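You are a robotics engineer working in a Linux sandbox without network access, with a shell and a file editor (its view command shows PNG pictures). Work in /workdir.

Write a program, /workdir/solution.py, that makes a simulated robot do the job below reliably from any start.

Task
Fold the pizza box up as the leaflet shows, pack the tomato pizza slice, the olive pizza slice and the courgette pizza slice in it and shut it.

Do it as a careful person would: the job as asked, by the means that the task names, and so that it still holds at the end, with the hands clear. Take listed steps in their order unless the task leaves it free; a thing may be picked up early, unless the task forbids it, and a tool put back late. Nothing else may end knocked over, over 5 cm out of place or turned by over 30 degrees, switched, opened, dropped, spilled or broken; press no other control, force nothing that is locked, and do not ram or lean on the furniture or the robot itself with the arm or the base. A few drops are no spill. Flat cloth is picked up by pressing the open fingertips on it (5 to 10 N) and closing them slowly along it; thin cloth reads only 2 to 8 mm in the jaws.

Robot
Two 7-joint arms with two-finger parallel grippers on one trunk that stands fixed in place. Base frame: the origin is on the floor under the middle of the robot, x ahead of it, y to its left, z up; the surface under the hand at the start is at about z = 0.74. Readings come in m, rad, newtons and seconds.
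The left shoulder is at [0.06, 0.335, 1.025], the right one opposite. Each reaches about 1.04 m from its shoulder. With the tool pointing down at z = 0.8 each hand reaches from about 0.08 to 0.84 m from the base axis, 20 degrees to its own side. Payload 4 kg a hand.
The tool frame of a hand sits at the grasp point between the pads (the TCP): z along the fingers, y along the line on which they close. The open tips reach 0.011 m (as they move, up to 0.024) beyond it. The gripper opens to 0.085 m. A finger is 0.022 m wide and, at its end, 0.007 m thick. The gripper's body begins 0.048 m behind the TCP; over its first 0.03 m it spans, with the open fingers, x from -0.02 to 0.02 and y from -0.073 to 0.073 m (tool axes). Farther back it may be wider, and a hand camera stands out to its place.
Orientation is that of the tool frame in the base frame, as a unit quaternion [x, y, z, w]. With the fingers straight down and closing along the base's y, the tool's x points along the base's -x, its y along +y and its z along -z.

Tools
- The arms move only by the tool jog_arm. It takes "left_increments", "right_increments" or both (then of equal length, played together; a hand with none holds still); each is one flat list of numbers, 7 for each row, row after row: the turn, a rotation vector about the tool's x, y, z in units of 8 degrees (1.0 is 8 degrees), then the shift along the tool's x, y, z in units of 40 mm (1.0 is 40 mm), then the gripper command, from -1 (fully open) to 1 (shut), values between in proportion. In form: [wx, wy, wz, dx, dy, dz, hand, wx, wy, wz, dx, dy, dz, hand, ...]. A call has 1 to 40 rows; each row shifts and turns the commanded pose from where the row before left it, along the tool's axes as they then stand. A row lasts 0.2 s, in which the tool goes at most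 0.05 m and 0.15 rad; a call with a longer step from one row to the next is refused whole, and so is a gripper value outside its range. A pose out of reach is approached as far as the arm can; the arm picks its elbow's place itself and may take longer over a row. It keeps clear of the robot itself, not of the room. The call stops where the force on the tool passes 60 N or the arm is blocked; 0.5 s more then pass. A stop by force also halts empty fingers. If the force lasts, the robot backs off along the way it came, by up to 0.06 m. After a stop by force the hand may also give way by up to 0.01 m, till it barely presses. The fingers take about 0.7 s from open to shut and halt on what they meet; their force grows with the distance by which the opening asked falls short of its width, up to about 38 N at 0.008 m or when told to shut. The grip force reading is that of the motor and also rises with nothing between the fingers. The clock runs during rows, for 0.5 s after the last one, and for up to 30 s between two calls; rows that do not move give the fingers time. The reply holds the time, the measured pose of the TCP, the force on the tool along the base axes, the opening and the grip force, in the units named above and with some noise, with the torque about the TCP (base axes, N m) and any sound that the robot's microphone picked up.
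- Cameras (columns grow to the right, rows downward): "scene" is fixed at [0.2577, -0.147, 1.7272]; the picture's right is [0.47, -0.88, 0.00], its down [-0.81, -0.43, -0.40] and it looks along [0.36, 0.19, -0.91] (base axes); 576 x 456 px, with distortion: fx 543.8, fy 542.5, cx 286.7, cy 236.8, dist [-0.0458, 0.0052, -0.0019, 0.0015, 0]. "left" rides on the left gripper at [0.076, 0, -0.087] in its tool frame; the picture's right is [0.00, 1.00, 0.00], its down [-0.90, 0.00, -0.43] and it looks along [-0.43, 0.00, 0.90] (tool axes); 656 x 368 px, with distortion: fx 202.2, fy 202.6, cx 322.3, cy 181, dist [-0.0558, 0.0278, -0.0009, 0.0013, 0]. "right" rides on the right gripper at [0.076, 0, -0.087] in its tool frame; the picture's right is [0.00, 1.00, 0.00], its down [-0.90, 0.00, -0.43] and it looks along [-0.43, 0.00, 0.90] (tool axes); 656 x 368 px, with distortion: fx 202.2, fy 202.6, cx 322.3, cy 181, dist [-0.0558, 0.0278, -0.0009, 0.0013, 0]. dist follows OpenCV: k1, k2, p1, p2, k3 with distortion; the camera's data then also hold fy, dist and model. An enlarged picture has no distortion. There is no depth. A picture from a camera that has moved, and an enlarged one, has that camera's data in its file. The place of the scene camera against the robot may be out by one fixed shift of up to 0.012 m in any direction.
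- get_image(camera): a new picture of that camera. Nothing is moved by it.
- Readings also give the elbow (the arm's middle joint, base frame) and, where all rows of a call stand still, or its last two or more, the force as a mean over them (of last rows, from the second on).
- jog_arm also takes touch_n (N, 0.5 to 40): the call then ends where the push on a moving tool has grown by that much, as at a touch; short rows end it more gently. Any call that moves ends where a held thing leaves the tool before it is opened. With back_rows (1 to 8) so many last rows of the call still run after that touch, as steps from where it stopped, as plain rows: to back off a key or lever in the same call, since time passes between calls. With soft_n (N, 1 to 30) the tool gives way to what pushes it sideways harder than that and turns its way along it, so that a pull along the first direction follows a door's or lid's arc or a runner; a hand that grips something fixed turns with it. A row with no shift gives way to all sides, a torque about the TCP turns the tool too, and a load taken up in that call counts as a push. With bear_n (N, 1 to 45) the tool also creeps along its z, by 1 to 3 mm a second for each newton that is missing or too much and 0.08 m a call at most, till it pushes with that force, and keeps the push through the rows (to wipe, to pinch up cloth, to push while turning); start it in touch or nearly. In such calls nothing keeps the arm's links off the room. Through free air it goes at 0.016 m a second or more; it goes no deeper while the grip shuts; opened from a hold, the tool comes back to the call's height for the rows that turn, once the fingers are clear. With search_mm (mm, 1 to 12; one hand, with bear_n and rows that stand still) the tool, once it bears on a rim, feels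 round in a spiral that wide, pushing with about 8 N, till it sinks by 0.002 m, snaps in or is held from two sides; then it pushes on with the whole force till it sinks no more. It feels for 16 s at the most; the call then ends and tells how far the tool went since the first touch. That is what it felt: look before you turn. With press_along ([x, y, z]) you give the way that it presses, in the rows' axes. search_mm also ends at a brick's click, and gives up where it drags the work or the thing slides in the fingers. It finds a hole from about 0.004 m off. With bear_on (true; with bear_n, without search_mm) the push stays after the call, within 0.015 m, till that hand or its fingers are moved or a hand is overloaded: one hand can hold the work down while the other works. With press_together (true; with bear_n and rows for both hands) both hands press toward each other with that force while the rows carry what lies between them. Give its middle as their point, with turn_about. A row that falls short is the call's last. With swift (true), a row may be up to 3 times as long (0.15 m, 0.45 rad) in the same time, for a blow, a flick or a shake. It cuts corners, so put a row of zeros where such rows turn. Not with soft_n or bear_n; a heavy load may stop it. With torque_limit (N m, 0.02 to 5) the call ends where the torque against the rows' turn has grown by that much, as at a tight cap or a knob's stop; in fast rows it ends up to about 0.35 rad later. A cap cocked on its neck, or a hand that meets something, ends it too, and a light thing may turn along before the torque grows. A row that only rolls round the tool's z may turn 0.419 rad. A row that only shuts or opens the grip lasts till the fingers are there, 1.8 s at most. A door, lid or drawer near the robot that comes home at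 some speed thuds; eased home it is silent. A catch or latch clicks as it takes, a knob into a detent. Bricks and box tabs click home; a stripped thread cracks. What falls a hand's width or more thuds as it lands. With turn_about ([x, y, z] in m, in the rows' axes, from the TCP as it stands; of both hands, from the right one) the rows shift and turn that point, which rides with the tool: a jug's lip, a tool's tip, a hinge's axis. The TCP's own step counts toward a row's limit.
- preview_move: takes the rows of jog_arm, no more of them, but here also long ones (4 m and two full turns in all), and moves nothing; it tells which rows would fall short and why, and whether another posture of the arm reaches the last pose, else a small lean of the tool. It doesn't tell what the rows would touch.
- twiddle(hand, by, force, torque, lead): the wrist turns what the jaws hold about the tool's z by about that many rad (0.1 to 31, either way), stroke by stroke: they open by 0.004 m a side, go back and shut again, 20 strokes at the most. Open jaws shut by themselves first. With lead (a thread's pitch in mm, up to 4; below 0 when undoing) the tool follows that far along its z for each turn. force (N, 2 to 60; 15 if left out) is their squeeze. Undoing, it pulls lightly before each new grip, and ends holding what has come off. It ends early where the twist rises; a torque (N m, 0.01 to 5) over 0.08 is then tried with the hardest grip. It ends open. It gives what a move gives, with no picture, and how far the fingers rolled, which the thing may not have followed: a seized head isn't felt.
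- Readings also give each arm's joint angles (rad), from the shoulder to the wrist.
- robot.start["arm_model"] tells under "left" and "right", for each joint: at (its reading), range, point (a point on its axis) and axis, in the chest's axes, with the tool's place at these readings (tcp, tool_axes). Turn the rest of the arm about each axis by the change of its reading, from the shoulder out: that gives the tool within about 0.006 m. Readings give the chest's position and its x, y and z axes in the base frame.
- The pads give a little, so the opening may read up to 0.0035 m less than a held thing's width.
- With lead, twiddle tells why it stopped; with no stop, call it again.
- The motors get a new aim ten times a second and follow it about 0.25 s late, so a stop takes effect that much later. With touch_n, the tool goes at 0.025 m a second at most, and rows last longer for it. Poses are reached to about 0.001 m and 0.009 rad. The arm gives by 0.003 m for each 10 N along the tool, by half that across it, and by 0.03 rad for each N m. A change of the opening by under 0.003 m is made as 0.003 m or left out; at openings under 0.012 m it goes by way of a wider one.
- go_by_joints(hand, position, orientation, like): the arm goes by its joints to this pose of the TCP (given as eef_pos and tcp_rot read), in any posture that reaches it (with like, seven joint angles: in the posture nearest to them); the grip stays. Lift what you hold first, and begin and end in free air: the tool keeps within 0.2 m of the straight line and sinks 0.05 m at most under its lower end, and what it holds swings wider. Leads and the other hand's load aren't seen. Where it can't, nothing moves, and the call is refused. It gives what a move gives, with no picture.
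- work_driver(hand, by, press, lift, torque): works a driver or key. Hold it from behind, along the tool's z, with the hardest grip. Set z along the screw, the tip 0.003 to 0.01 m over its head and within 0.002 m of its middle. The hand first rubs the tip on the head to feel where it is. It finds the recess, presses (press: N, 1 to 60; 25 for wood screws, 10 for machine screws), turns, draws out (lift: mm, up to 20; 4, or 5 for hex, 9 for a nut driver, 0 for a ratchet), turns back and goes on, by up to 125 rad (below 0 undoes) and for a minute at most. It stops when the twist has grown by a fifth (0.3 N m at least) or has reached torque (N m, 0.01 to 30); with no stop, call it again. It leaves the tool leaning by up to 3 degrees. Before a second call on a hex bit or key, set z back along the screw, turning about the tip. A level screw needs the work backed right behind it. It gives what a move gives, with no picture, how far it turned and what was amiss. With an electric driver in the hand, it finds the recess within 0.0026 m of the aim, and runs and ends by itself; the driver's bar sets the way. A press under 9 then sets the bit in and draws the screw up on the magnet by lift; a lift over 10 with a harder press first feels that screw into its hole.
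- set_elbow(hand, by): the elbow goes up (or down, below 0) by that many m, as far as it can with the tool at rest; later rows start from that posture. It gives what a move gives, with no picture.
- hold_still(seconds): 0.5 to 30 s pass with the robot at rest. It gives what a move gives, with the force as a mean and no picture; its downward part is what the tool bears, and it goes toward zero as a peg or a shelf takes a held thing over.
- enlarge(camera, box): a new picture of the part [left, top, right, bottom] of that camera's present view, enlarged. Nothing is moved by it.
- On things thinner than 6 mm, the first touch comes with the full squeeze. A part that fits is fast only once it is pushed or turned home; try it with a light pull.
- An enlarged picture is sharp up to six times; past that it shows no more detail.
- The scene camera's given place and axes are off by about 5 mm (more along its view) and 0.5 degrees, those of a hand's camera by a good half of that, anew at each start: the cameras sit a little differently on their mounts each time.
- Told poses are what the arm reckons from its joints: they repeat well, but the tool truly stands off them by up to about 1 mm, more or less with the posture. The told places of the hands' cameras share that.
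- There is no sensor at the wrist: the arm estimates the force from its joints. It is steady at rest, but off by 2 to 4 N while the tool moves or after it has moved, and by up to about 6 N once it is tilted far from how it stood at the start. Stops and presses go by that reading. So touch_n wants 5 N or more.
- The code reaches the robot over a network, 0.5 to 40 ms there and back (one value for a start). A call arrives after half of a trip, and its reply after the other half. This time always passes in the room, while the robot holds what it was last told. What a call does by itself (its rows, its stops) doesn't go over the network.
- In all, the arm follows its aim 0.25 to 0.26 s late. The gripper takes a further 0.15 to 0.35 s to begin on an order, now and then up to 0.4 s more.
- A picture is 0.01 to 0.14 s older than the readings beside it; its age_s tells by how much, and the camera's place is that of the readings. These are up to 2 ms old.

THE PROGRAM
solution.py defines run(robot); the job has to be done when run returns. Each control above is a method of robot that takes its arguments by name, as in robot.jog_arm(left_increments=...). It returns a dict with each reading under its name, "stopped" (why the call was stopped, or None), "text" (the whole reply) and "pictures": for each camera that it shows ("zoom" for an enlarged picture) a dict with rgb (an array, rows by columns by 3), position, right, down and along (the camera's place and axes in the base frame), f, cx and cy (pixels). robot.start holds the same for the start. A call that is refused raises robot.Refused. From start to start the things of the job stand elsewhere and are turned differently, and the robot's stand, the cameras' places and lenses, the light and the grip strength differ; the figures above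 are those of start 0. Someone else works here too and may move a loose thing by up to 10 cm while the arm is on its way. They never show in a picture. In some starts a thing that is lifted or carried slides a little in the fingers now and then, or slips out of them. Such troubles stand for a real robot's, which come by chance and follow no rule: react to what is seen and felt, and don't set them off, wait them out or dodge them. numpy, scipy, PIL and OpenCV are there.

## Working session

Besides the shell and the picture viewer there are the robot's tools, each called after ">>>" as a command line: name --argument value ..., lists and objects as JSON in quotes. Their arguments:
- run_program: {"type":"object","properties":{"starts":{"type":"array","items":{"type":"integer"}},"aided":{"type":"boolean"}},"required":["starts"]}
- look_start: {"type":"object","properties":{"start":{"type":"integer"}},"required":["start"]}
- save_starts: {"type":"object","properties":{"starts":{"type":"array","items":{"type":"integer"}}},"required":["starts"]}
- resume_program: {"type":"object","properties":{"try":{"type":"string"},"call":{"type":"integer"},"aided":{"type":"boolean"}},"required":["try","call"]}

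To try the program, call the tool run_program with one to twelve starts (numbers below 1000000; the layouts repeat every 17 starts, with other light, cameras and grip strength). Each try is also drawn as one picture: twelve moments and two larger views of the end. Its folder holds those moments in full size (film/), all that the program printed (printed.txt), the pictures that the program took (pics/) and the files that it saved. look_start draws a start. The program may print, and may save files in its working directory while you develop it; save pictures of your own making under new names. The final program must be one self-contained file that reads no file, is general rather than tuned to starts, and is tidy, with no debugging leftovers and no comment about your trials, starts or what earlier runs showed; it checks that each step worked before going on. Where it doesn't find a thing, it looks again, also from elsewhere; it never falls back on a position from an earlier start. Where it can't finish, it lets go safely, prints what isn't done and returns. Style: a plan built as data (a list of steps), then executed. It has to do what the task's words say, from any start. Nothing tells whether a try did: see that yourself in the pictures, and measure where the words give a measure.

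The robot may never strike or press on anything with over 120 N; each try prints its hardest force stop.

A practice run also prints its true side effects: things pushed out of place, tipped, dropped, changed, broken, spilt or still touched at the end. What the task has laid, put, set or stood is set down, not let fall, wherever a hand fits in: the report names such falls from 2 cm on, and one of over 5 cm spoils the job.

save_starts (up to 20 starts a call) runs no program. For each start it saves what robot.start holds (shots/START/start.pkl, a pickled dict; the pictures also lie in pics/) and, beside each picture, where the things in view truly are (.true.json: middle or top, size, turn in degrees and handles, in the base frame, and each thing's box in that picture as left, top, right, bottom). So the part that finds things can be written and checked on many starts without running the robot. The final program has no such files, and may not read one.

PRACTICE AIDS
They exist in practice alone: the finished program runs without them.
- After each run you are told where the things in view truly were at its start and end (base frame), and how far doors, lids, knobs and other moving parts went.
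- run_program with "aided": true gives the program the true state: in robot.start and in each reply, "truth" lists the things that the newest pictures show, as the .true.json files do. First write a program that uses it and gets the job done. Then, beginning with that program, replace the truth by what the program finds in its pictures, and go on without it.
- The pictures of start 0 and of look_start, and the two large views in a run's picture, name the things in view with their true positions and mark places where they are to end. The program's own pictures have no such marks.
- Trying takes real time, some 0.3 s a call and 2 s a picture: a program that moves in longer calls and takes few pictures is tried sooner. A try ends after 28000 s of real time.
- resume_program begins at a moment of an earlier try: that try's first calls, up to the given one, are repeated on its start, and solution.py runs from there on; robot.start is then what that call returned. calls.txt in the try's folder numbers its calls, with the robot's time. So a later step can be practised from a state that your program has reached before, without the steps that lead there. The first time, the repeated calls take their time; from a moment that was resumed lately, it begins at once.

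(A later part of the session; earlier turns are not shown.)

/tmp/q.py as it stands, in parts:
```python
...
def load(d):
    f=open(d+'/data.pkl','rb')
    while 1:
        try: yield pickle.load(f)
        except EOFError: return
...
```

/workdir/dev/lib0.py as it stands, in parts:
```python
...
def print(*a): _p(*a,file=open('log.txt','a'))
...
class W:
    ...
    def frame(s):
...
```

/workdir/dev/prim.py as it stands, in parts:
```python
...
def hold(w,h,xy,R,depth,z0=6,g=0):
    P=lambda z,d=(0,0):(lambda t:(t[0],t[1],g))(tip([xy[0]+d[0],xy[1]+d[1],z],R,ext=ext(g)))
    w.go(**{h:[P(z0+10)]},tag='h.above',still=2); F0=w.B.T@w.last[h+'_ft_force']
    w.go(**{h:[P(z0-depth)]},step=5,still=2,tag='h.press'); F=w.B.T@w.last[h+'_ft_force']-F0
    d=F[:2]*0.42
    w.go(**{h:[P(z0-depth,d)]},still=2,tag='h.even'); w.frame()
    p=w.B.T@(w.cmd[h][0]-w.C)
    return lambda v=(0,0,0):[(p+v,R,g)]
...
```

View /tmp/a.png

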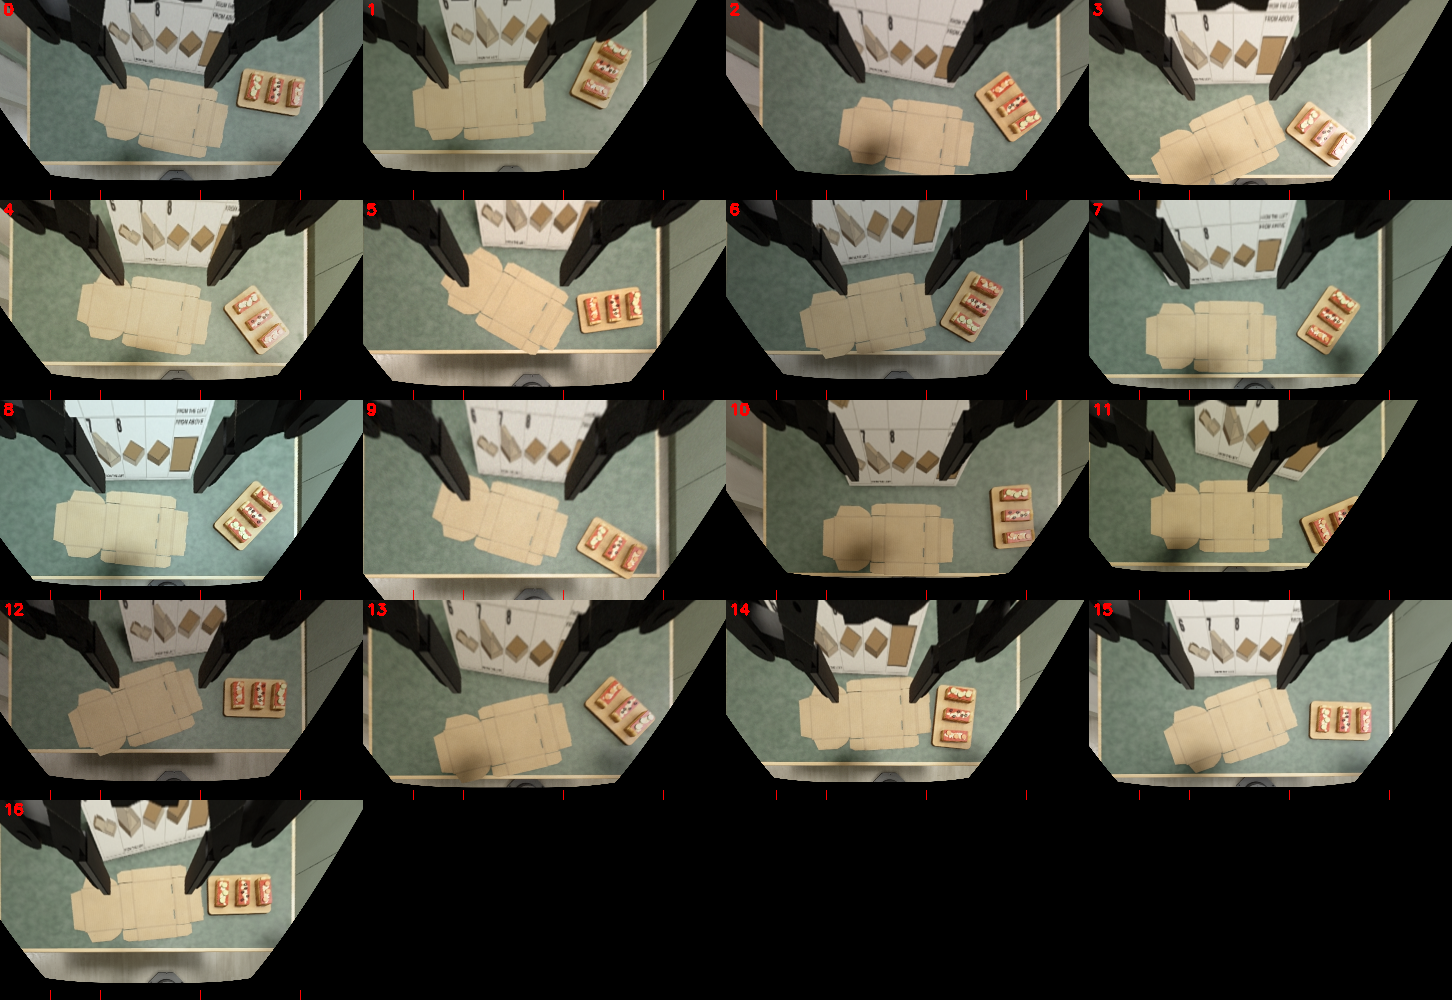

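View /tmp/b.png

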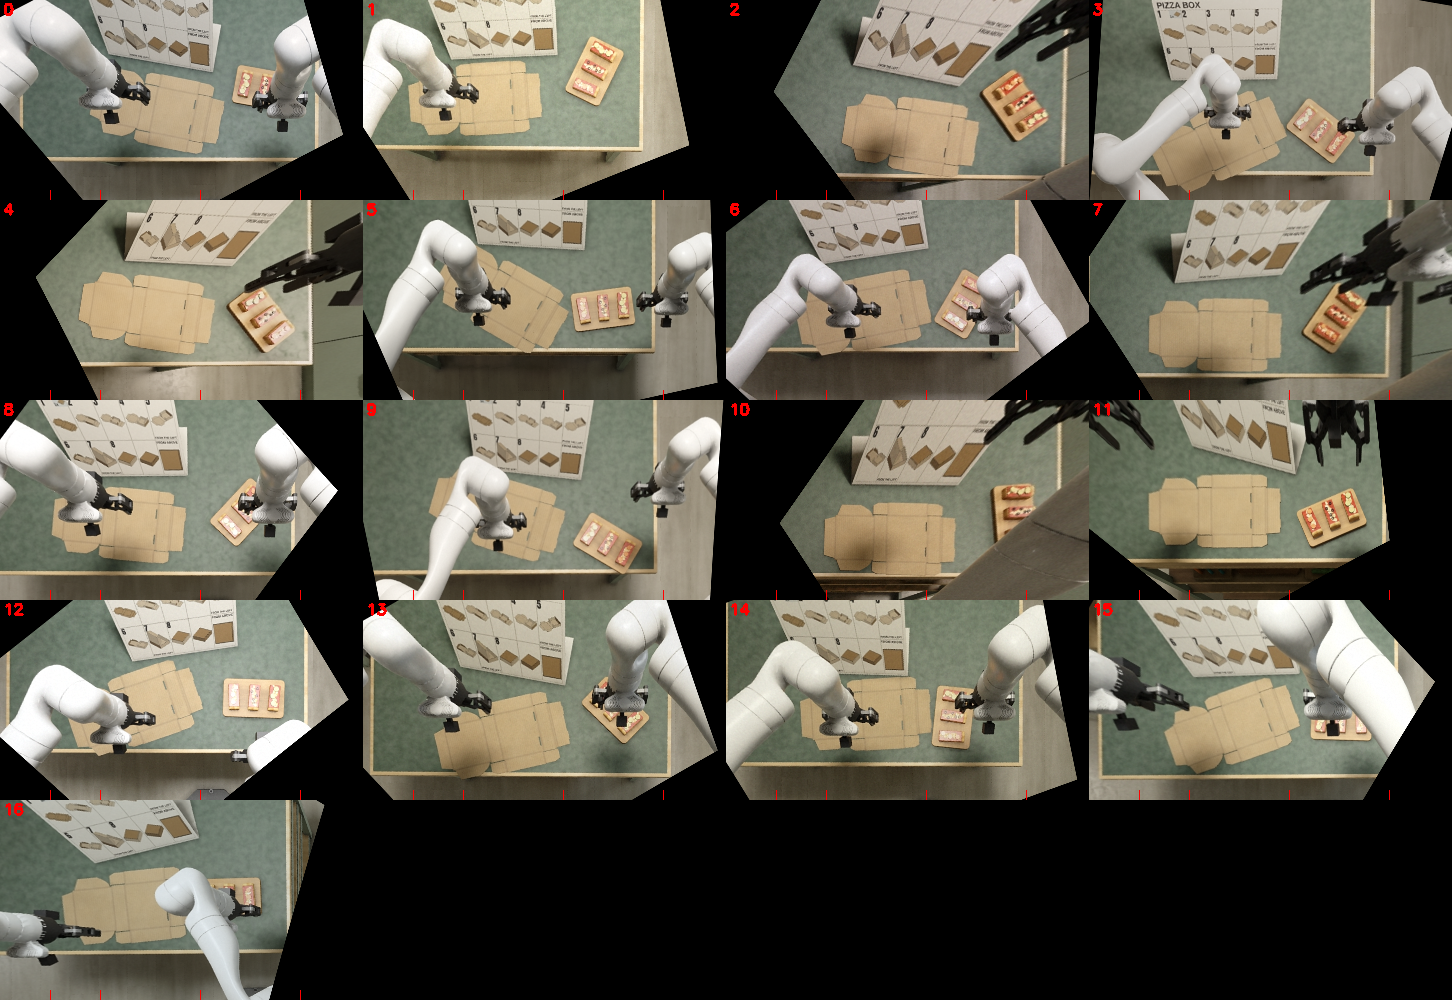

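```bash
cd /workdir; ls runs/046_start5/*.png; python3 - <<'E'
import cv2,glob,numpy as np,json
f=sorted(glob.glob('runs/046_start5/p*.png'))
ims=[cv2.imread(x) for x in f if x.endswith(('_l.png','_r.png'))]
sel=[ims[i] for i in (0,2,4,7,8,9)]
cv2.imwrite('/tmp/a.png',np.vstack([np.hstack(sel[i:i+2]) for i in (0,2,4)]))
for n in range(17):
    t=json.load(open(f'shots/{n}/pics/000_left.true.json'))
    t=t if isinstance(t,list) else t.get('things',t)
    print([x.get('foot_top_z') for x in t if x['name']=='pizza box'],end=' ')
E
```

```text
runs/046_start5/film.png
runs/046_start5/p01_l.png
runs/046_start5/p02_l.png
runs/046_start5/p03_l.png
runs/046_start5/p04_l.png
runs/046_start5/p05_r.png
runs/046_start5/p06_r.png
runs/046_start5/p07_s.png
runs/046_start5/p08_l.png
runs/046_start5/p09_r.png
runs/046_start5/p10_l.png
runs/046_start5/p11_r.png
runs/046_start5/p12_l.png
runs/046_start5/p13_r.png
runs/046_start5/p14_s.png
[[0.74, 0.743]] [[0.74, 0.743]] [[0.74, 0.743]] [[0.74, 0.743]] [[0.74, 0.743]] [[0.74, 0.743]] [[0.74, 0.743]] [[0.74, 0.743]] [[0.74, 0.743]] [[0.74, 0.743]] [[0.74, 0.743]] [[0.74, 0.743]] [[0.74, 0.743]] [[0.74, 0.743]] [[0.74, 0.743]] [[0.74, 0.743]] [[0.74, 0.743]] 
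```

View /tmp/a.png

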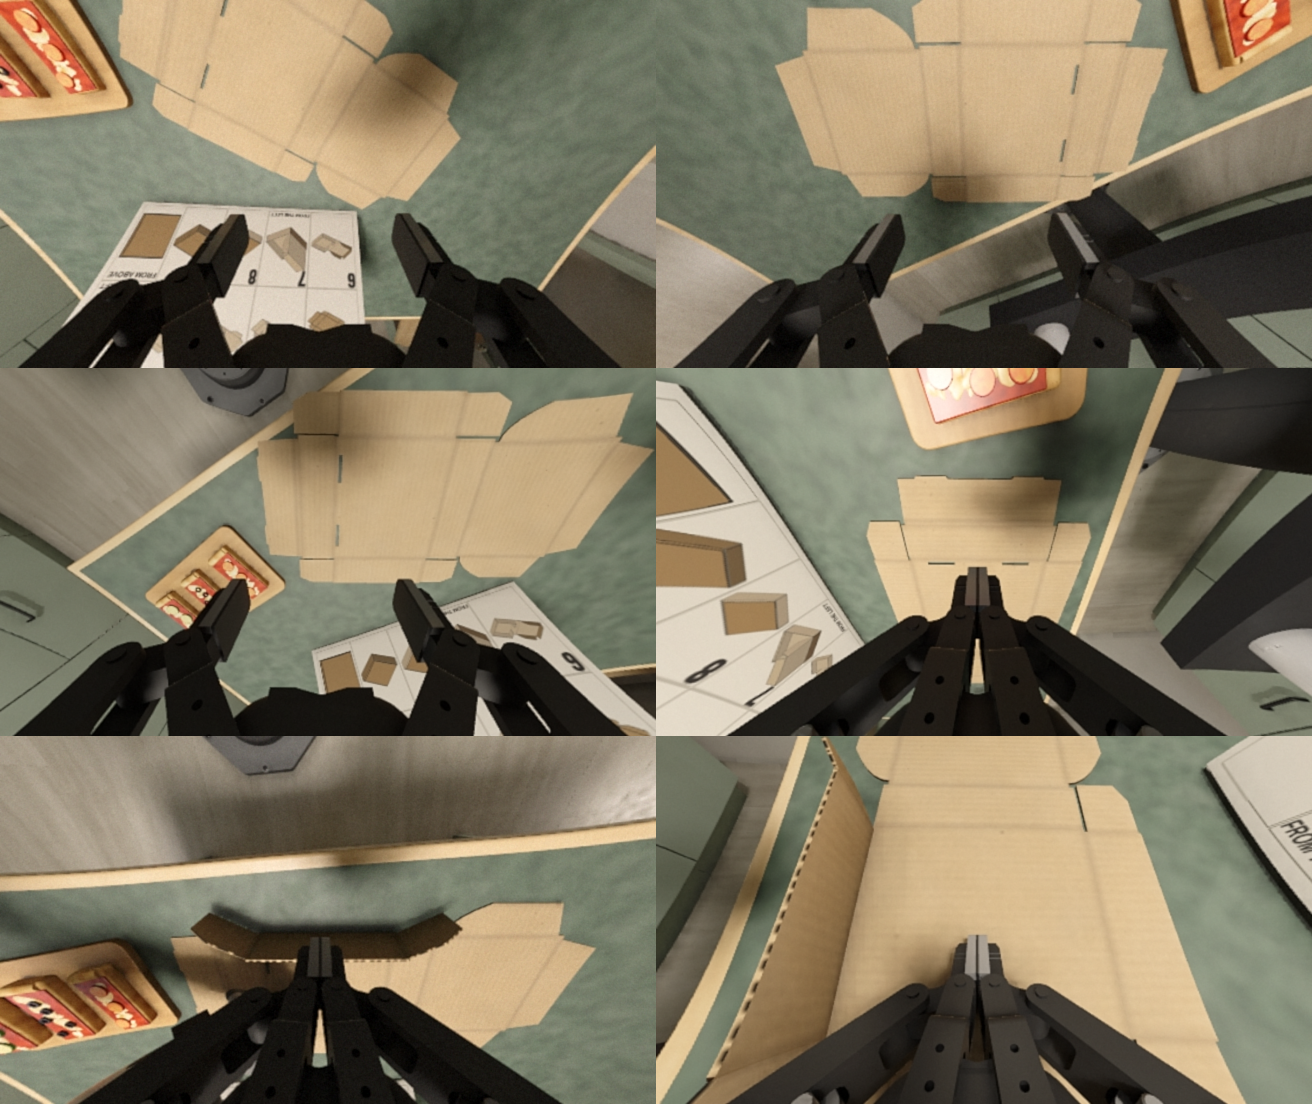

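```bash
cd /workdir; cut -c1-170 runs/043_start11/log.txt | head -16; echo; cut -c1-170 runs/045_start11/log.txt; echo;  cut -c1-170 runs/025_start11/log.txt | head -18
```

```text
505 l55 l: e0.4,0.2,0.3 F1.3,2.7,-0.3  | bw=13.1 fw=89.5 lbe=84.6 llw=95.3 ls=89.8 l=37.8 lf=52.9 rbe=88.3 rlw=93.3 rs=89.8 wt=93.2 box=594,210,9.0,0
507 r48 l: e0.7,1.9,0.4 F1.1,4.8,1.4  | bw=7.3 llw=95.2 l=39.1 lf=75.8 rlw=93.2 box=594,209,9.0,0
509 b30 l: e0.5,-0.0,-0.5 F1.5,2.4,-2.0  | bw=28.5 l=32.6 lf=53.2 box=594,209,9.0,1
511 b50 l: e0.2,0.4,0.7 F1.2,2.4,-0.9  | bw=48.7 lbe=86.8 l=32.4
512 b60 l: e0.5,0.4,0.3 F1.6,1.5,-0.3  | bw=58.5 lbe=87.6 l=32.5 box=594,209,9.0,0
513 b70 l: e0.5,0.3,0.4 F-0.4,1.9,-0.1  | bw=69.2 lbe=88.3 l=31.4
515 b90 l: e0.7,0.8,-0.1 F0.7,2.3,0.8  | bw=89.4 lbe=89.6 l=30.9 rbe=89.6
522 wait7  | bw=89.6 l=30.4
526 rel l: e-0.1,0.3,-0.0 F1.3,0.5,0.8  | bw=43.9 lbe=86.4 l=17.3 rbe=88.4
529 unhold r: e-0.5,-0.3,0.3 F-0.2,2.5,-0.9  | bw=43.3 lbe=86.3 l=17.1
533 stop r: e-0.2,0.6,-0.8 F0.8,2.4,0.2  | bw=42.5 l=16.8 rbe=88.3 box=594,211,9.0,0
535 x l: e0.5,0.3,0.9 F1.3,1.4,-0.6  | bw=44.9 lbe=86.5 box=594,210,8.0,0
537 b90 l: e0.1,1.0,1.1 F1.5,3.3,0.1  | bw=90.5 lbe=90.0 l=24.0 lf=53.1 rbe=90.0 box=594,209,9.0,0
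539 l48 l: e0.3,1.8,1.9 F1.4,3.0,0.4  | lbe=90.1 l=46.0 rbe=90.4 wt=93.0 box=594,209,8.0,4
540 l68 l: e0.3,0.7,1.5 F2.3,0.6,2.1  | l=64.8 lf=52.9 box=594,210,8.0,0
544 flap0 r: e-0.1,0.4,-0.2 F0.5,3.5,-0.9  | iw=86.2 lbe=90.0 lfe=89.6 l=64.4 rbe=90.0 box=594,209,8.0,0

544 spin l: e0.6,0.7,1.5 F2.4,0.9,1.3  | bw=90.5 fw=89.5 lbe=90.0 llw=95.2 ls=89.8 l=61.2 lf=52.8 rbe=90.0 rlw=93.2 rs=89.8 wt=93.0 box=595,210,8.0,0
549 open l: e0.7,-0.3,1.1 F0.9,2.2,0.4  | l=61.7 lf=52.7
551 straddle l: e0.7,-0.3,1.0 F2.4,0.9,1.2  | l=63.1
555 flap0 r: e-0.5,0.9,-0.0 F0.2,1.0,-0.2  | iw=86.2 lfe=89.6
557 take r: e0.1,-0.1,-0.5 F1.4,-0.1,2.2  | l=65.5 lf=59.4 box=595,213,8.0,0
558 f80 r: e-0.0,-0.3,0.1 F-0.1,-0.1,0.9  | bw=90.1 lbe=89.7 l=65.4 lf=76.1 rbe=89.7 box=594,212,8.0,0
560 f104 r: e-0.4,-0.6,0.1 F2.8,-0.5,1.8  | bw=89.6 lbe=89.6 lf=97.6 rbe=89.6 box=594,212,9.0,0
562 l76 l: e1.0,-0.0,0.9 F-0.8,1.8,0.8 r: e-0.3,-0.2,-0.5 F0.3,-0.5,0.4  | bw=90.4 lbe=89.9 l=74.7 lf=98.2 rbe=89.9 box=594,213,8.0,0
563 l80 l: e0.6,0.3,2.4 F0.4,2.3,3.0  | bw=90.3 lbe=89.8 l=77.4 lf=97.1 rbe=89.8 box=594,212,8.0,0
566 away r: e0.2,-0.2,-0.1 F-0.5,1.7,0.6  | bw=89.3 fw=89.4 lbe=89.6 l=79.4 lf=95.7 rbe=89.6 box=595,211,8.0,0
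567 l84 l: e-0.0,-0.5,1.2 F0.7,-0.1,1.3  | bw=86.9 lbe=89.4 llw=94.9 l=85.5 lf=91.6 rbe=89.4 rlw=93.0 box=595,208,8.0,0
569 l88 l: e0.3,-0.1,0.7 F-0.1,0.3,2.6  | bw=87.3 llw=94.7 l=89.3 lf=89.6 rlw=92.8
570 l91 l: e0.7,-0.1,0.6 F0.3,-1.5,1.1  | bw=87.5 fw=89.5 llw=94.6 l=92.4 lf=87.2 box=595,207,8.0,0
571 l94 l: e0.8,-0.2,1.0 F1.0,-0.0,1.8  | bw=87.7 iw=86.3 lbe=89.5 l=94.8 lf=84.9 rbe=89.5
579 wait7  | wt=92.9
580 up2 l: e0.2,-0.3,0.4 F0.9,0.6,-1.4  | 
581 up6 l: e0.7,-0.3,0.1 F0.7,-0.7,-0.4  | 
583 up15 l: e-0.0,-0.5,-0.3 F0.5,-0.4,0.1  | 
587 up80 l: e0.3,-1.1,0.6 F1.0,-0.9,0.4  | 
618 wait30  | 
648 wait30  | 

228 r(-48, 71, 20) l: e4.1,-1.1,19.5 r1.0 F0.3,0.6,32.2 r: e0.7,-0.9,1.4 F0.2,-1.9,1.4  | fw=90.5 iw=41.1 lbe=84.7 lfe=90.1 ls=89.0 rbe=88.3 rfe=90.1 rs=87.1 wt=25.7 box=
231 r(-58, 32, 20) l: e4.1,-1.1,19.5 r1.0 F0.4,0.4,32.1 r: e-0.7,1.6,3.6 F-1.4,2.1,3.3  | fw=86.8 iw=109.1 lfe=89.4 rfe=89.3 rs=87.2 wt=27.5
234 r(-73, 20, 0) l: e4.1,-5.0,19.5 r1.4 F0.7,-4.7,31.6 r: e-1.4,6.4,3.9 r1.1 F2.5,7.8,4.1  | fw=90.5 iw=129.2 lfe=89.9 ls=89.1 rfe=89.8 rs=88.3 wt=33.4
236 r(-79, 16, -2) l: e4.1,-6.9,19.4 r1.7 F1.6,-7.8,31.4 r: e-1.6,8.5,6.0 r1.5 F2.2,12.9,6.3  | fw=90.6 iw=126.9 lfe=90.0 ls=89.4 rfe=89.9 rs=88.6 wt=43.4
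237 r(-80, 0, -2) l: e4.1,-6.9,19.4 r1.7 F1.6,-7.9,31.3 r: e-2.8,7.7,4.5 r0.7 F0.7,12.3,4.4  | iw=122.4 ls=89.6 rfe=90.0 rs=88.8 wt=54.6
239 r(-80, -11, -2) l: e4.0,-6.9,19.5 r1.7 F2.0,-7.7,30.9 r: e-3.1,8.0,12.9 r0.8 F-1.9,6.7,16.2  | fw=90.5 iw=121.6 rfe=89.9 wt=55.4
241 unhold l: e-0.3,0.2,-0.1 F0.8,1.3,0.1  | iw=121.4 wt=55.5
241  l: e-0.3,0.2,-0.1 F0.8,1.3,0.1 r: e-3.0,8.0,12.8 r0.8 F-2.9,5.5,16.8  | 
250 joints l: e0.4,-0.1,0.0 F1.2,0.1,-1.1  | iw=121.2 ls=89.5 wt=55.7 box=593,226,1.0,0
252 above l: e-0.0,-0.1,-0.5 F1.0,0.1,-0.1  | 
254 z55 l: e0.5,0.4,1.4 F0.9,1.6,2.4  | iw=121.1
255 z51 l: e0.5,0.4,5.1 F-1.0,2.2,6.7  | iw=121.0 lfe=89.9 wt=55.9
256 z47 l: e0.6,0.4,8.9 F-3.3,3.0,12.6  | iw=120.7 wt=56.2
258 z43 l: e0.7,0.3,12.7 F-5.3,4.0,18.5  | fw=90.4 iw=120.3 wt=56.7
259 z39 l: e0.7,0.3,16.5 F-7.4,5.0,24.1  | iw=119.1 ls=89.4 wt=58.0
260 z35 l: e1.0,0.8,19.5 r0.8 F-9.4,5.9,28.8  | fw=89.8 iw=108.0 lfe=89.6 rfe=89.6 wt=69.8
263 up l: e1.0,0.3,0.5 F0.7,0.2,-0.5  | iw=109.2 ls=89.3 wt=68.5 box=594,226,1.0,0
268 rel r: e0.6,-0.1,-0.1 F0.1,1.8,-0.6  | fw=52.2 iw=71.8 lbe=84.4 lfe=86.8 rfe=86.2 rs=88.5 wt=37.1 box=595,195,3.0,0
```

```bash
mkdir -p /workdir/src; cd /workdir
cat > src/a_geom.py <<'E'
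"""Folds a pizza box from its flat blank, packs three pizza slices in it and shuts it.

Lengths are in mm and angles in degrees, except joint angles. The box frame has its origin on the
table under the middle of the box's base, with y toward the lid, x across the box (from its near
side to its far side, as the robot sees it) and z up.
"""
from typing import Callable, NamedTuple

import cv2
import numpy as np
from scipy.spatial.transform import Rotation

X, Y, Z = np.eye(3)
TABLE = 740.0
HANDS = ('left', 'right')


class Halt(Exception):
    """The present step cannot go on as planned."""


# ---------------------------------------------------------------- geometry

def turn(axis, angle):
    return cv2.Rodrigues(np.radians(angle) * np.asarray(axis, float))[0]


def sincos(angle):
    return np.sin(np.radians(angle)), np.cos(np.radians(angle))


def wrapped(angle, period=360):
    return (angle + period / 2) % period - period / 2


def arc(first, last, step):
    """Evenly spaced values from first to last, at most a step apart."""
    return np.linspace(first, last, int(np.ceil(abs(last - first) / step)) + 1)


# ---------------------------------------------------------------- the box

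CARD = 3.0
SIDES = {'near': -1, 'far': 1}
ENDS = {'front': -1, 'back': 1}


class Panel(NamedTuple):
    """A piece of the flat blank. It folds about a crease through `hinge`, square to `out`."""
    parent: str
    hinge: tuple
    out: tuple
    outline: list


def mirrored(half):
    return half + [(-x, y) for x, y in reversed(half)]


def cut_blank():
    panels = {
        'base': Panel('', (0, 0), (0, 1), mirrored([(91.5, -81.5), (91.5, 81.5)])),
        'front wall': Panel('base', (0, -81.5), (0, -1), mirrored([(93, -132.6), (93, -81.5)])),
        'wall top': Panel('front wall', (0, -132.6), (0, -1), mirrored([(89, -139.3), (89, -132.6)])),
        'inner wall': Panel('wall top', (0, -139.3), (0, -1), mirrored([(86, -188), (89, -139.3)])),
        'back wall': Panel('base', (0, 81.5), (0, 1), mirrored([(92.5, 81.5), (92.5, 132.6)])),
        'lid': Panel('back wall', (0, 132.6), (0, 1), mirrored([(88, 132.6), (88, 285.5)])),
        'flap': Panel('lid', (0, 285.5), (0, 1), mirrored([(83, 285.5), (71, 329.5)])),
    }
    wall = [(91.5, -79), (143, -79), (143, 79), (91.5, 79)]
    ear = [(94.5, 78.2), (141, 78.2), (141, 117), (131, 137.5), (94.5, 137.5)]
    wing = [(87, 138.9), (97, 141.3), (106.3, 146.6), (118, 161.3), (130.5, 185.6), (130.2, 263.3), (87, 280)]
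    for side, sx in SIDES.items():
        panels[f'{side} side'] = Panel('base', (sx * 91.5, 0), (sx, 0), [(sx * x, y) for x, y in wall])
        panels[f'{side} wing'] = Panel('lid', (sx * 87, 0), (sx, 0), [(sx * x, y) for x, y in wing])
        for end, sy in ENDS.items():
            panels[f'{side} {end} ear'] = Panel(f'{side} side', (0, sy * 78.2), (0, sy),
                                                [(sx * x, sy * y) for x, y in ear])
    return panels


PANELS = cut_blank()


class Box:
    """What is known of the box: where it lies and how far each panel is folded."""

    def __init__(self):
        self.origin = np.array([0, 0, TABLE])
        self.yaw = 0.0
        self.angle = dict.fromkeys(PANELS, 0.0)

    @property
    def axes(self):
        return turn(Z, self.yaw)

    def to_world(self, points):
        return np.asarray(points, float) @ self.axes.T + self.origin

    def from_world(self, points):
        return (np.asarray(points, float) - self.origin) @ self.axes


# ---------------------------------------------------------------- the hands

FULL_GAP = 85.0
PAD_HALF_WIDTH = 11.0
TIP_THICKNESS = 7.0
SHUT_FINGERS = np.array([(sx * PAD_HALF_WIDTH, sy * np.interp(up, [0, 10, 30, 50], [7, 13, 14, 30]), -up)
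                         for up in range(0, 51, 2) for sx in (1, -1) for sy in (1, -1)])


class Pose(NamedTuple):
    """A place of the TCP, the tool's axes and the gripper's opening."""
    tcp: np.ndarray
    rot: np.ndarray
    gap: float = 0.0

    def moved(self, shift):
        return self._replace(tcp=self.tcp + shift)

    def raised(self, height):
        return self.moved(Z * height)

    def backed(self, distance):
        return self.moved(-self.rot[:, 2] * distance)

    def opened(self, gap):
        return self._replace(gap=gap)

    @property
    def tip(self):
        return self.tcp + self.rot[:, 2] * finger_length(self.gap)


def tool(spin, lean_x=0, lean_y=0):
    """Fingers down, spun about z and then leaned. At spin 0 the camera is on the -x side."""
    return turn(X, lean_x) @ turn(Y, lean_y) @ turn(Z, spin) @ np.diag([-1.0, 1.0, -1.0])


def finger_length(gap):
    """How far the fingertips stand out beyond the TCP; the fingers swing on a linkage."""
    return np.sqrt(57.5 ** 2 - (gap / 2 - 5.7) ** 2) - 33


def tip_at(point, rot, gap=0.0):
    """The pose with the middle of the fingertips at a point."""
    return Pose(np.asarray(point, float) - rot[:, 2] * finger_length(gap), rot, gap)


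def to_edge(rot, way):
    """From the middle of the fingertips to the one of their two narrow edges that faces a way."""
    return rot[:, 0] * PAD_HALF_WIDTH * np.sign(rot[:, 0] @ way)


def edge_at(point, rot, way, gap=0.0):
    """The pose with the fingertips' narrow edge that faces a way at a point."""
    return tip_at(np.asarray(point, float) - to_edge(rot, way), rot, gap)


def pad_at(point, rot, way, gap):
    """The pose with the pad's tip of the finger that lies toward a way at a point."""
    return tip_at(np.asarray(point, float) - rot[:, 1] * gap / 2 * np.sign(rot[:, 1] @ way), rot, gap)


def resting_on(point, rot):
    """The pose in which the shut fingertips just touch a level surface, centred over a point of it."""
    return tip_at(np.asarray(point, float) - Z * (SHUT_FINGERS @ rot[2]).min(), rot)


E
cat > src/b_rig.py <<'E'
# ---------------------------------------------------------------- moving the arms

class Arm:
    """Kinematics and stiffness of one arm, in the base frame."""

    JOINT_GIVE = np.diag([1.12, 1.1, 0.88, 1.07, 4.1, 3.1, 3.1])  # mrad for each N m
    WRIST_GIVE = 0.29  # mm for each N along the tool
    SWIVELS = (-1.3, -1.0, -0.75, -0.5, -0.25, 0.0)
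    FREE_JOINTS = [0, 1, 3, 4, 5, 6]

    def __init__(self, start, hand):
        model = start['arm_model'][hand]
        chest, place = np.array(start['chest axes']).T, np.array(start['chest position'])
        self.home = np.array(model['at'])
        self.low, self.high = np.array(model['range']).T
        self.points = (np.array(model['point']) @ chest.T + place) * 1000
        self.axes = np.array(model['axis']) @ chest.T
        self.axes /= np.linalg.norm(self.axes, axis=1, keepdims=True)
        self.tcp = (chest @ model['tcp'] + place) * 1000
        self.rot = chest @ np.array(model['tool_axes']).T
        self.shoulder = self.points[1]

    def forward(self, joints):
        """The TCP, the tool's axes, and a point and the direction of each joint's axis."""
        rot, shift, points, axes = np.eye(3), np.zeros(3), [], []
        for point, axis, change in zip(self.points, self.axes, np.degrees(joints - self.home)):
            points.append(rot @ point + shift)
            axes.append(rot @ axis)
            rot = rot @ turn(axis, change)
            shift = points[-1] - rot @ point
        return rot @ self.tcp + shift, rot @ self.rot, np.array(points), np.array(axes)

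    def inverse(self, joints, pose):
        """Joint angles for a pose, found from the given ones with the elbow's swivel kept; or None."""
        joints = joints.copy()
        for _ in range(25):
            tcp, rot, points, axes = self.forward(joints)
            error = np.r_[pose.tcp - tcp, 300 * cv2.Rodrigues(pose.rot @ rot.T)[0].ravel()]
            if np.linalg.norm(error) < 0.5:
                return joints
            jac = np.vstack([np.cross(axes, tcp - points).T, 300 * axes.T])[:, self.FREE_JOINTS]
            change = np.linalg.solve(jac.T @ jac + 60 * np.eye(6), jac.T @ error)
            joints[self.FREE_JOINTS] += change * min(1, 0.4 / np.abs(change).max())
        return None

    def follow(self, swivel, poses):
        """The joint angles at a run of poses, with the elbow up and the wrist not flipped; or None."""
        joints = self.home.copy()
        joints[2] = swivel
        _, rot, _, axes = self.forward(joints)
        spin = rot.T @ poses[0].rot
        joints[6] += np.arctan2(spin[1, 0] - spin[0, 1], spin[0, 0] + spin[1, 1]) * (axes[6] @ rot[:, 2])
        path = []
        for pose in poses:
            joints = self.inverse(joints, pose)
            if joints is None:
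                return None
            if not path:
                joints[6] = wrapped(joints[6], 2 * np.pi)
            path.append(joints)
        return np.array(path)

    def posture(self, poses):
        """How much joint travel the best posture leaves at all the poses, and that posture at the first."""
        best = (-np.inf, None)
        for swivel in self.SWIVELS:
            path = self.follow(swivel, poses)
            if path is not None:
                room = min((path - self.low).min(), (self.high - path).min(), path[:, 5].min(), 0.5)
                score = room - 0.1 * abs(swivel + 0.6)
                if score > best[0]:
                    best = (score, path[0])
        return best

    def give(self, joints):
        """The matrix that turns a force on the fingertips (N) into the shift of the TCP."""
        tcp, rot, points, axes = self.forward(joints)
        at_tcp = np.cross(axes, tcp - points).T / 1000
        at_tip = np.cross(axes, tcp + rot[:, 2] * finger_length(0) - points).T / 1000
        return at_tcp @ self.JOINT_GIVE @ at_tip.T + self.WRIST_GIVE * np.outer(rot[:, 2], rot[:, 2])


class Hold(NamedTuple):
    """A hand that pins the box down: the spot (box frame), and its aim and give (base frame)."""
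    hand: str
    spot: tuple
    aim: Pose
    give: np.ndarray


class Rig:
    """Moves the hands through poses that are given in the box frame."""

    MOST_GIVE = 28.0  # a hand that lags its aim by much more counts as blocked

    def __init__(self, robot, box):
        self.robot, self.box, self.reading = robot, box, robot.start
        self.arms = {hand: Arm(robot.start, hand) for hand in HANDS}
        self.aim = {hand: self.sensed(hand) for hand in HANDS}
        self.hold = None
        self.clicks = 0

    def to_world(self, pose):
        return Pose(self.box.to_world(pose.tcp), self.box.axes @ pose.rot, pose.gap)

    def from_world(self, pose):
        return Pose(self.box.from_world(pose.tcp), self.box.axes.T @ pose.rot, pose.gap)

    def sensed(self, hand):
        """The measured pose in the base frame."""
        return Pose(np.array(self.reading[f'{hand}_eef_pos']) * 1000,
                    Rotation.from_quat(self.reading[f'{hand}_tcp_rot']).as_matrix(),
                    float(np.clip(self.reading[f'{hand}_opening'] * 1000, 0, FULL_GAP)))

    def pose(self, hand):
        return self.from_world(self.sensed(hand))

    def aimed(self, hand):
        return self.from_world(self.aim[hand])

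    def lag(self, hand):
        """How far the hand is pushed off its aim."""
        return self.pose(hand).tcp - self.aimed(hand).tcp

    def squeeze(self, hand):
        return self.reading[f'{hand}_finger_force']

    def give(self, hand):
        give = self.arms[hand].give(np.array(self.reading[f'{hand}_joint angles']))
        return self.box.axes.T @ give @ self.box.axes

    def lean_for(self, hand, point):
        """The lean toward its shoulder that a hand needs to reach a point with some travel to spare."""
        distance = np.linalg.norm((self.box.to_world(point) - self.arms[hand].shoulder)[:2])
        return float(np.degrees(np.arcsin(np.clip((distance - 700) / 324, 0, 0.5))))

    def call(self, control, **arguments):
        try:
            self.reading = getattr(self.robot, control)(**arguments)
        except self.robot.Refused as refusal:
            self.resync()
            raise Halt(f'{control} was refused: {refusal}') from None
        self.clicks += str(self.reading.get('heard')).count('click')
        if self.reading['stopped']:
            self.resync()
            raise Halt(f'the arm stopped: {self.reading["stopped"]}')

    def resync(self):
        """After a stop, the robot aims at where its hands are."""
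        self.aim = {hand: self.sensed(hand).opened(self.aim[hand].gap) for hand in HANDS}
        self.hold = None

    def offset(self, hand, pose):
        """The shift (base frame) and the turn (tool frame, rad) from a hand's aim to a pose."""
        aim = self.aim[hand]
        return pose.tcp - aim.tcp, Rotation.from_matrix(aim.rot.T @ pose.rot).as_rotvec()

    def rows(self, hand, pose, count):
        shift, spin = (part / count for part in self.offset(hand, pose))
        rot, rows = self.aim[hand].rot, []
        for _ in range(count):
            rows.append([*np.degrees(spin) / 8, *rot.T @ shift / 40, 1 - 2 * pose.gap / FULL_GAP])
            rot = rot @ cv2.Rodrigues(spin)[0]
        self.aim[hand] = pose
        return rows

    def play(self, ways, step=35, swing=0.14, brace=None):
        """Moves each hand through its list of poses, in step with the other.

        A row goes at most `step` and turns at most `swing` (rad). With `brace`, the holding hand
        gets ready, as the move goes on, to bear that sideways force without creeping.
        """
        rows = {hand: [] for hand in ways}
        for index in range(max(map(len, ways.values()))):
            poses = {hand: self.to_world(way[min(index, len(way) - 1)]) for hand, way in ways.items()}
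            sizes = [np.linalg.norm(self.offset(hand, pose), axis=1) / (step, swing) for hand, pose in poses.items()]
            count = max(1, int(np.ceil(np.max(sizes))))
            for hand, pose in poses.items():
                rows[hand] += self.rows(hand, pose, count)
        total = len(next(iter(rows.values())))
        if brace is not None:
            hand, _, aim, give = self.hold
            rows[hand] = self.rows(hand, aim.moved(-give @ self.box.axes @ brace), total)
        for way in rows.values():
            way.append([0] * 6 + way[-1][6:])
        for first in range(0, total + 1, 40):
            self.call('jog_arm', **{f'{hand}_increments': [float(x) for row in way[first:first + 40] for x in row]
                                    for hand, way in rows.items()})
        for hand in ways:
            if np.linalg.norm(self.lag(hand)) > 8 and np.linalg.norm(self.reading[f'{hand}_ft_force']) < 4:
                self.aim[hand] = self.sensed(hand).opened(self.aim[hand].gap)
                raise Halt(f'the {hand} arm fell short')

    def move(self, hand, *poses, **options):
        self.play({hand: poses}, **options)

    def grip(self, hand, gap):
        self.move(hand, self.aimed(hand).opened(gap))

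    def wait(self, seconds):
        self.call('hold_still', seconds=seconds)

    def posture(self, hand, poses):
        return self.arms[hand].posture([self.to_world(pose) for pose in poses])

    def approach(self, hand, pose, *later):
        """Goes through free air to a pose, in a posture that also suits the later poses."""
        _, joints = self.posture(hand, (pose, *later))
        if joints is None:
            raise Halt(f'the work is out of the {hand} arm\'s reach')
        goal = self.to_world(pose)
        self.call('go_by_joints', hand=hand, position=list(goal.tcp / 1000),
                  orientation=list(Rotation.from_matrix(goal.rot).as_quat()), like=list(joints))
        self.aim[hand] = goal.opened(self.aim[hand].gap)
        if abs(self.aim[hand].gap - pose.gap) > 1:
            self.grip(hand, pose.gap)

    def pressed(self, hand, pose, force):
        """The aim at which a hand that touches at a pose presses straight down with a force."""
        sink = self.give(hand)[:, 2]
        return pose.moved(-sink * min(force, self.MOST_GIVE / np.linalg.norm(sink)))

    def pin(self, hand, spot, rot, force):
        """Pins the box down at a spot, from a pose above it."""
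        touch = resting_on(spot, rot)
        self.move(hand, touch.raised(12), touch.raised(1))
        self.move(hand, self.pressed(hand, touch, force), step=6)
        give = self.box.axes @ self.give(hand) @ self.box.axes.T
        self.hold = Hold(hand, spot, self.aim[hand], give)

    def lift_off(self, hand, height):
        """Eases a pressing hand's force off where it stands, then lifts it."""
        rest = self.aimed(hand)._replace(tcp=self.pose(hand).tcp)
        self.move(hand, rest.raised(4), step=8)
        self.move(hand, rest.raised(height))
        if self.hold and self.hold.hand == hand:
            self.hold = None

    def let_go(self):
        """Draws both hands back along their fingers and up, clear of everything on the table."""
        for hand in HANDS:
            for _ in range(2):
                pose = self.pose(hand)._replace(gap=self.aim[hand].gap)
                if pose.tip[2] >= 95:
                    break
                try:
                    if self.squeeze(hand) > 1 and self.sensed(hand).gap > 3:
                        pose = pose.opened(min(self.sensed(hand).gap + 14, FULL_GAP))
                        self.move(hand, pose)
                    back = pose.backed(min((110 - pose.tip[2]) / -pose.rot[2, 2], 200))
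                    self.move(hand, back, step=20)
                except Halt:
                    continue
        self.hold = None


E
```

```text
(no output)
```

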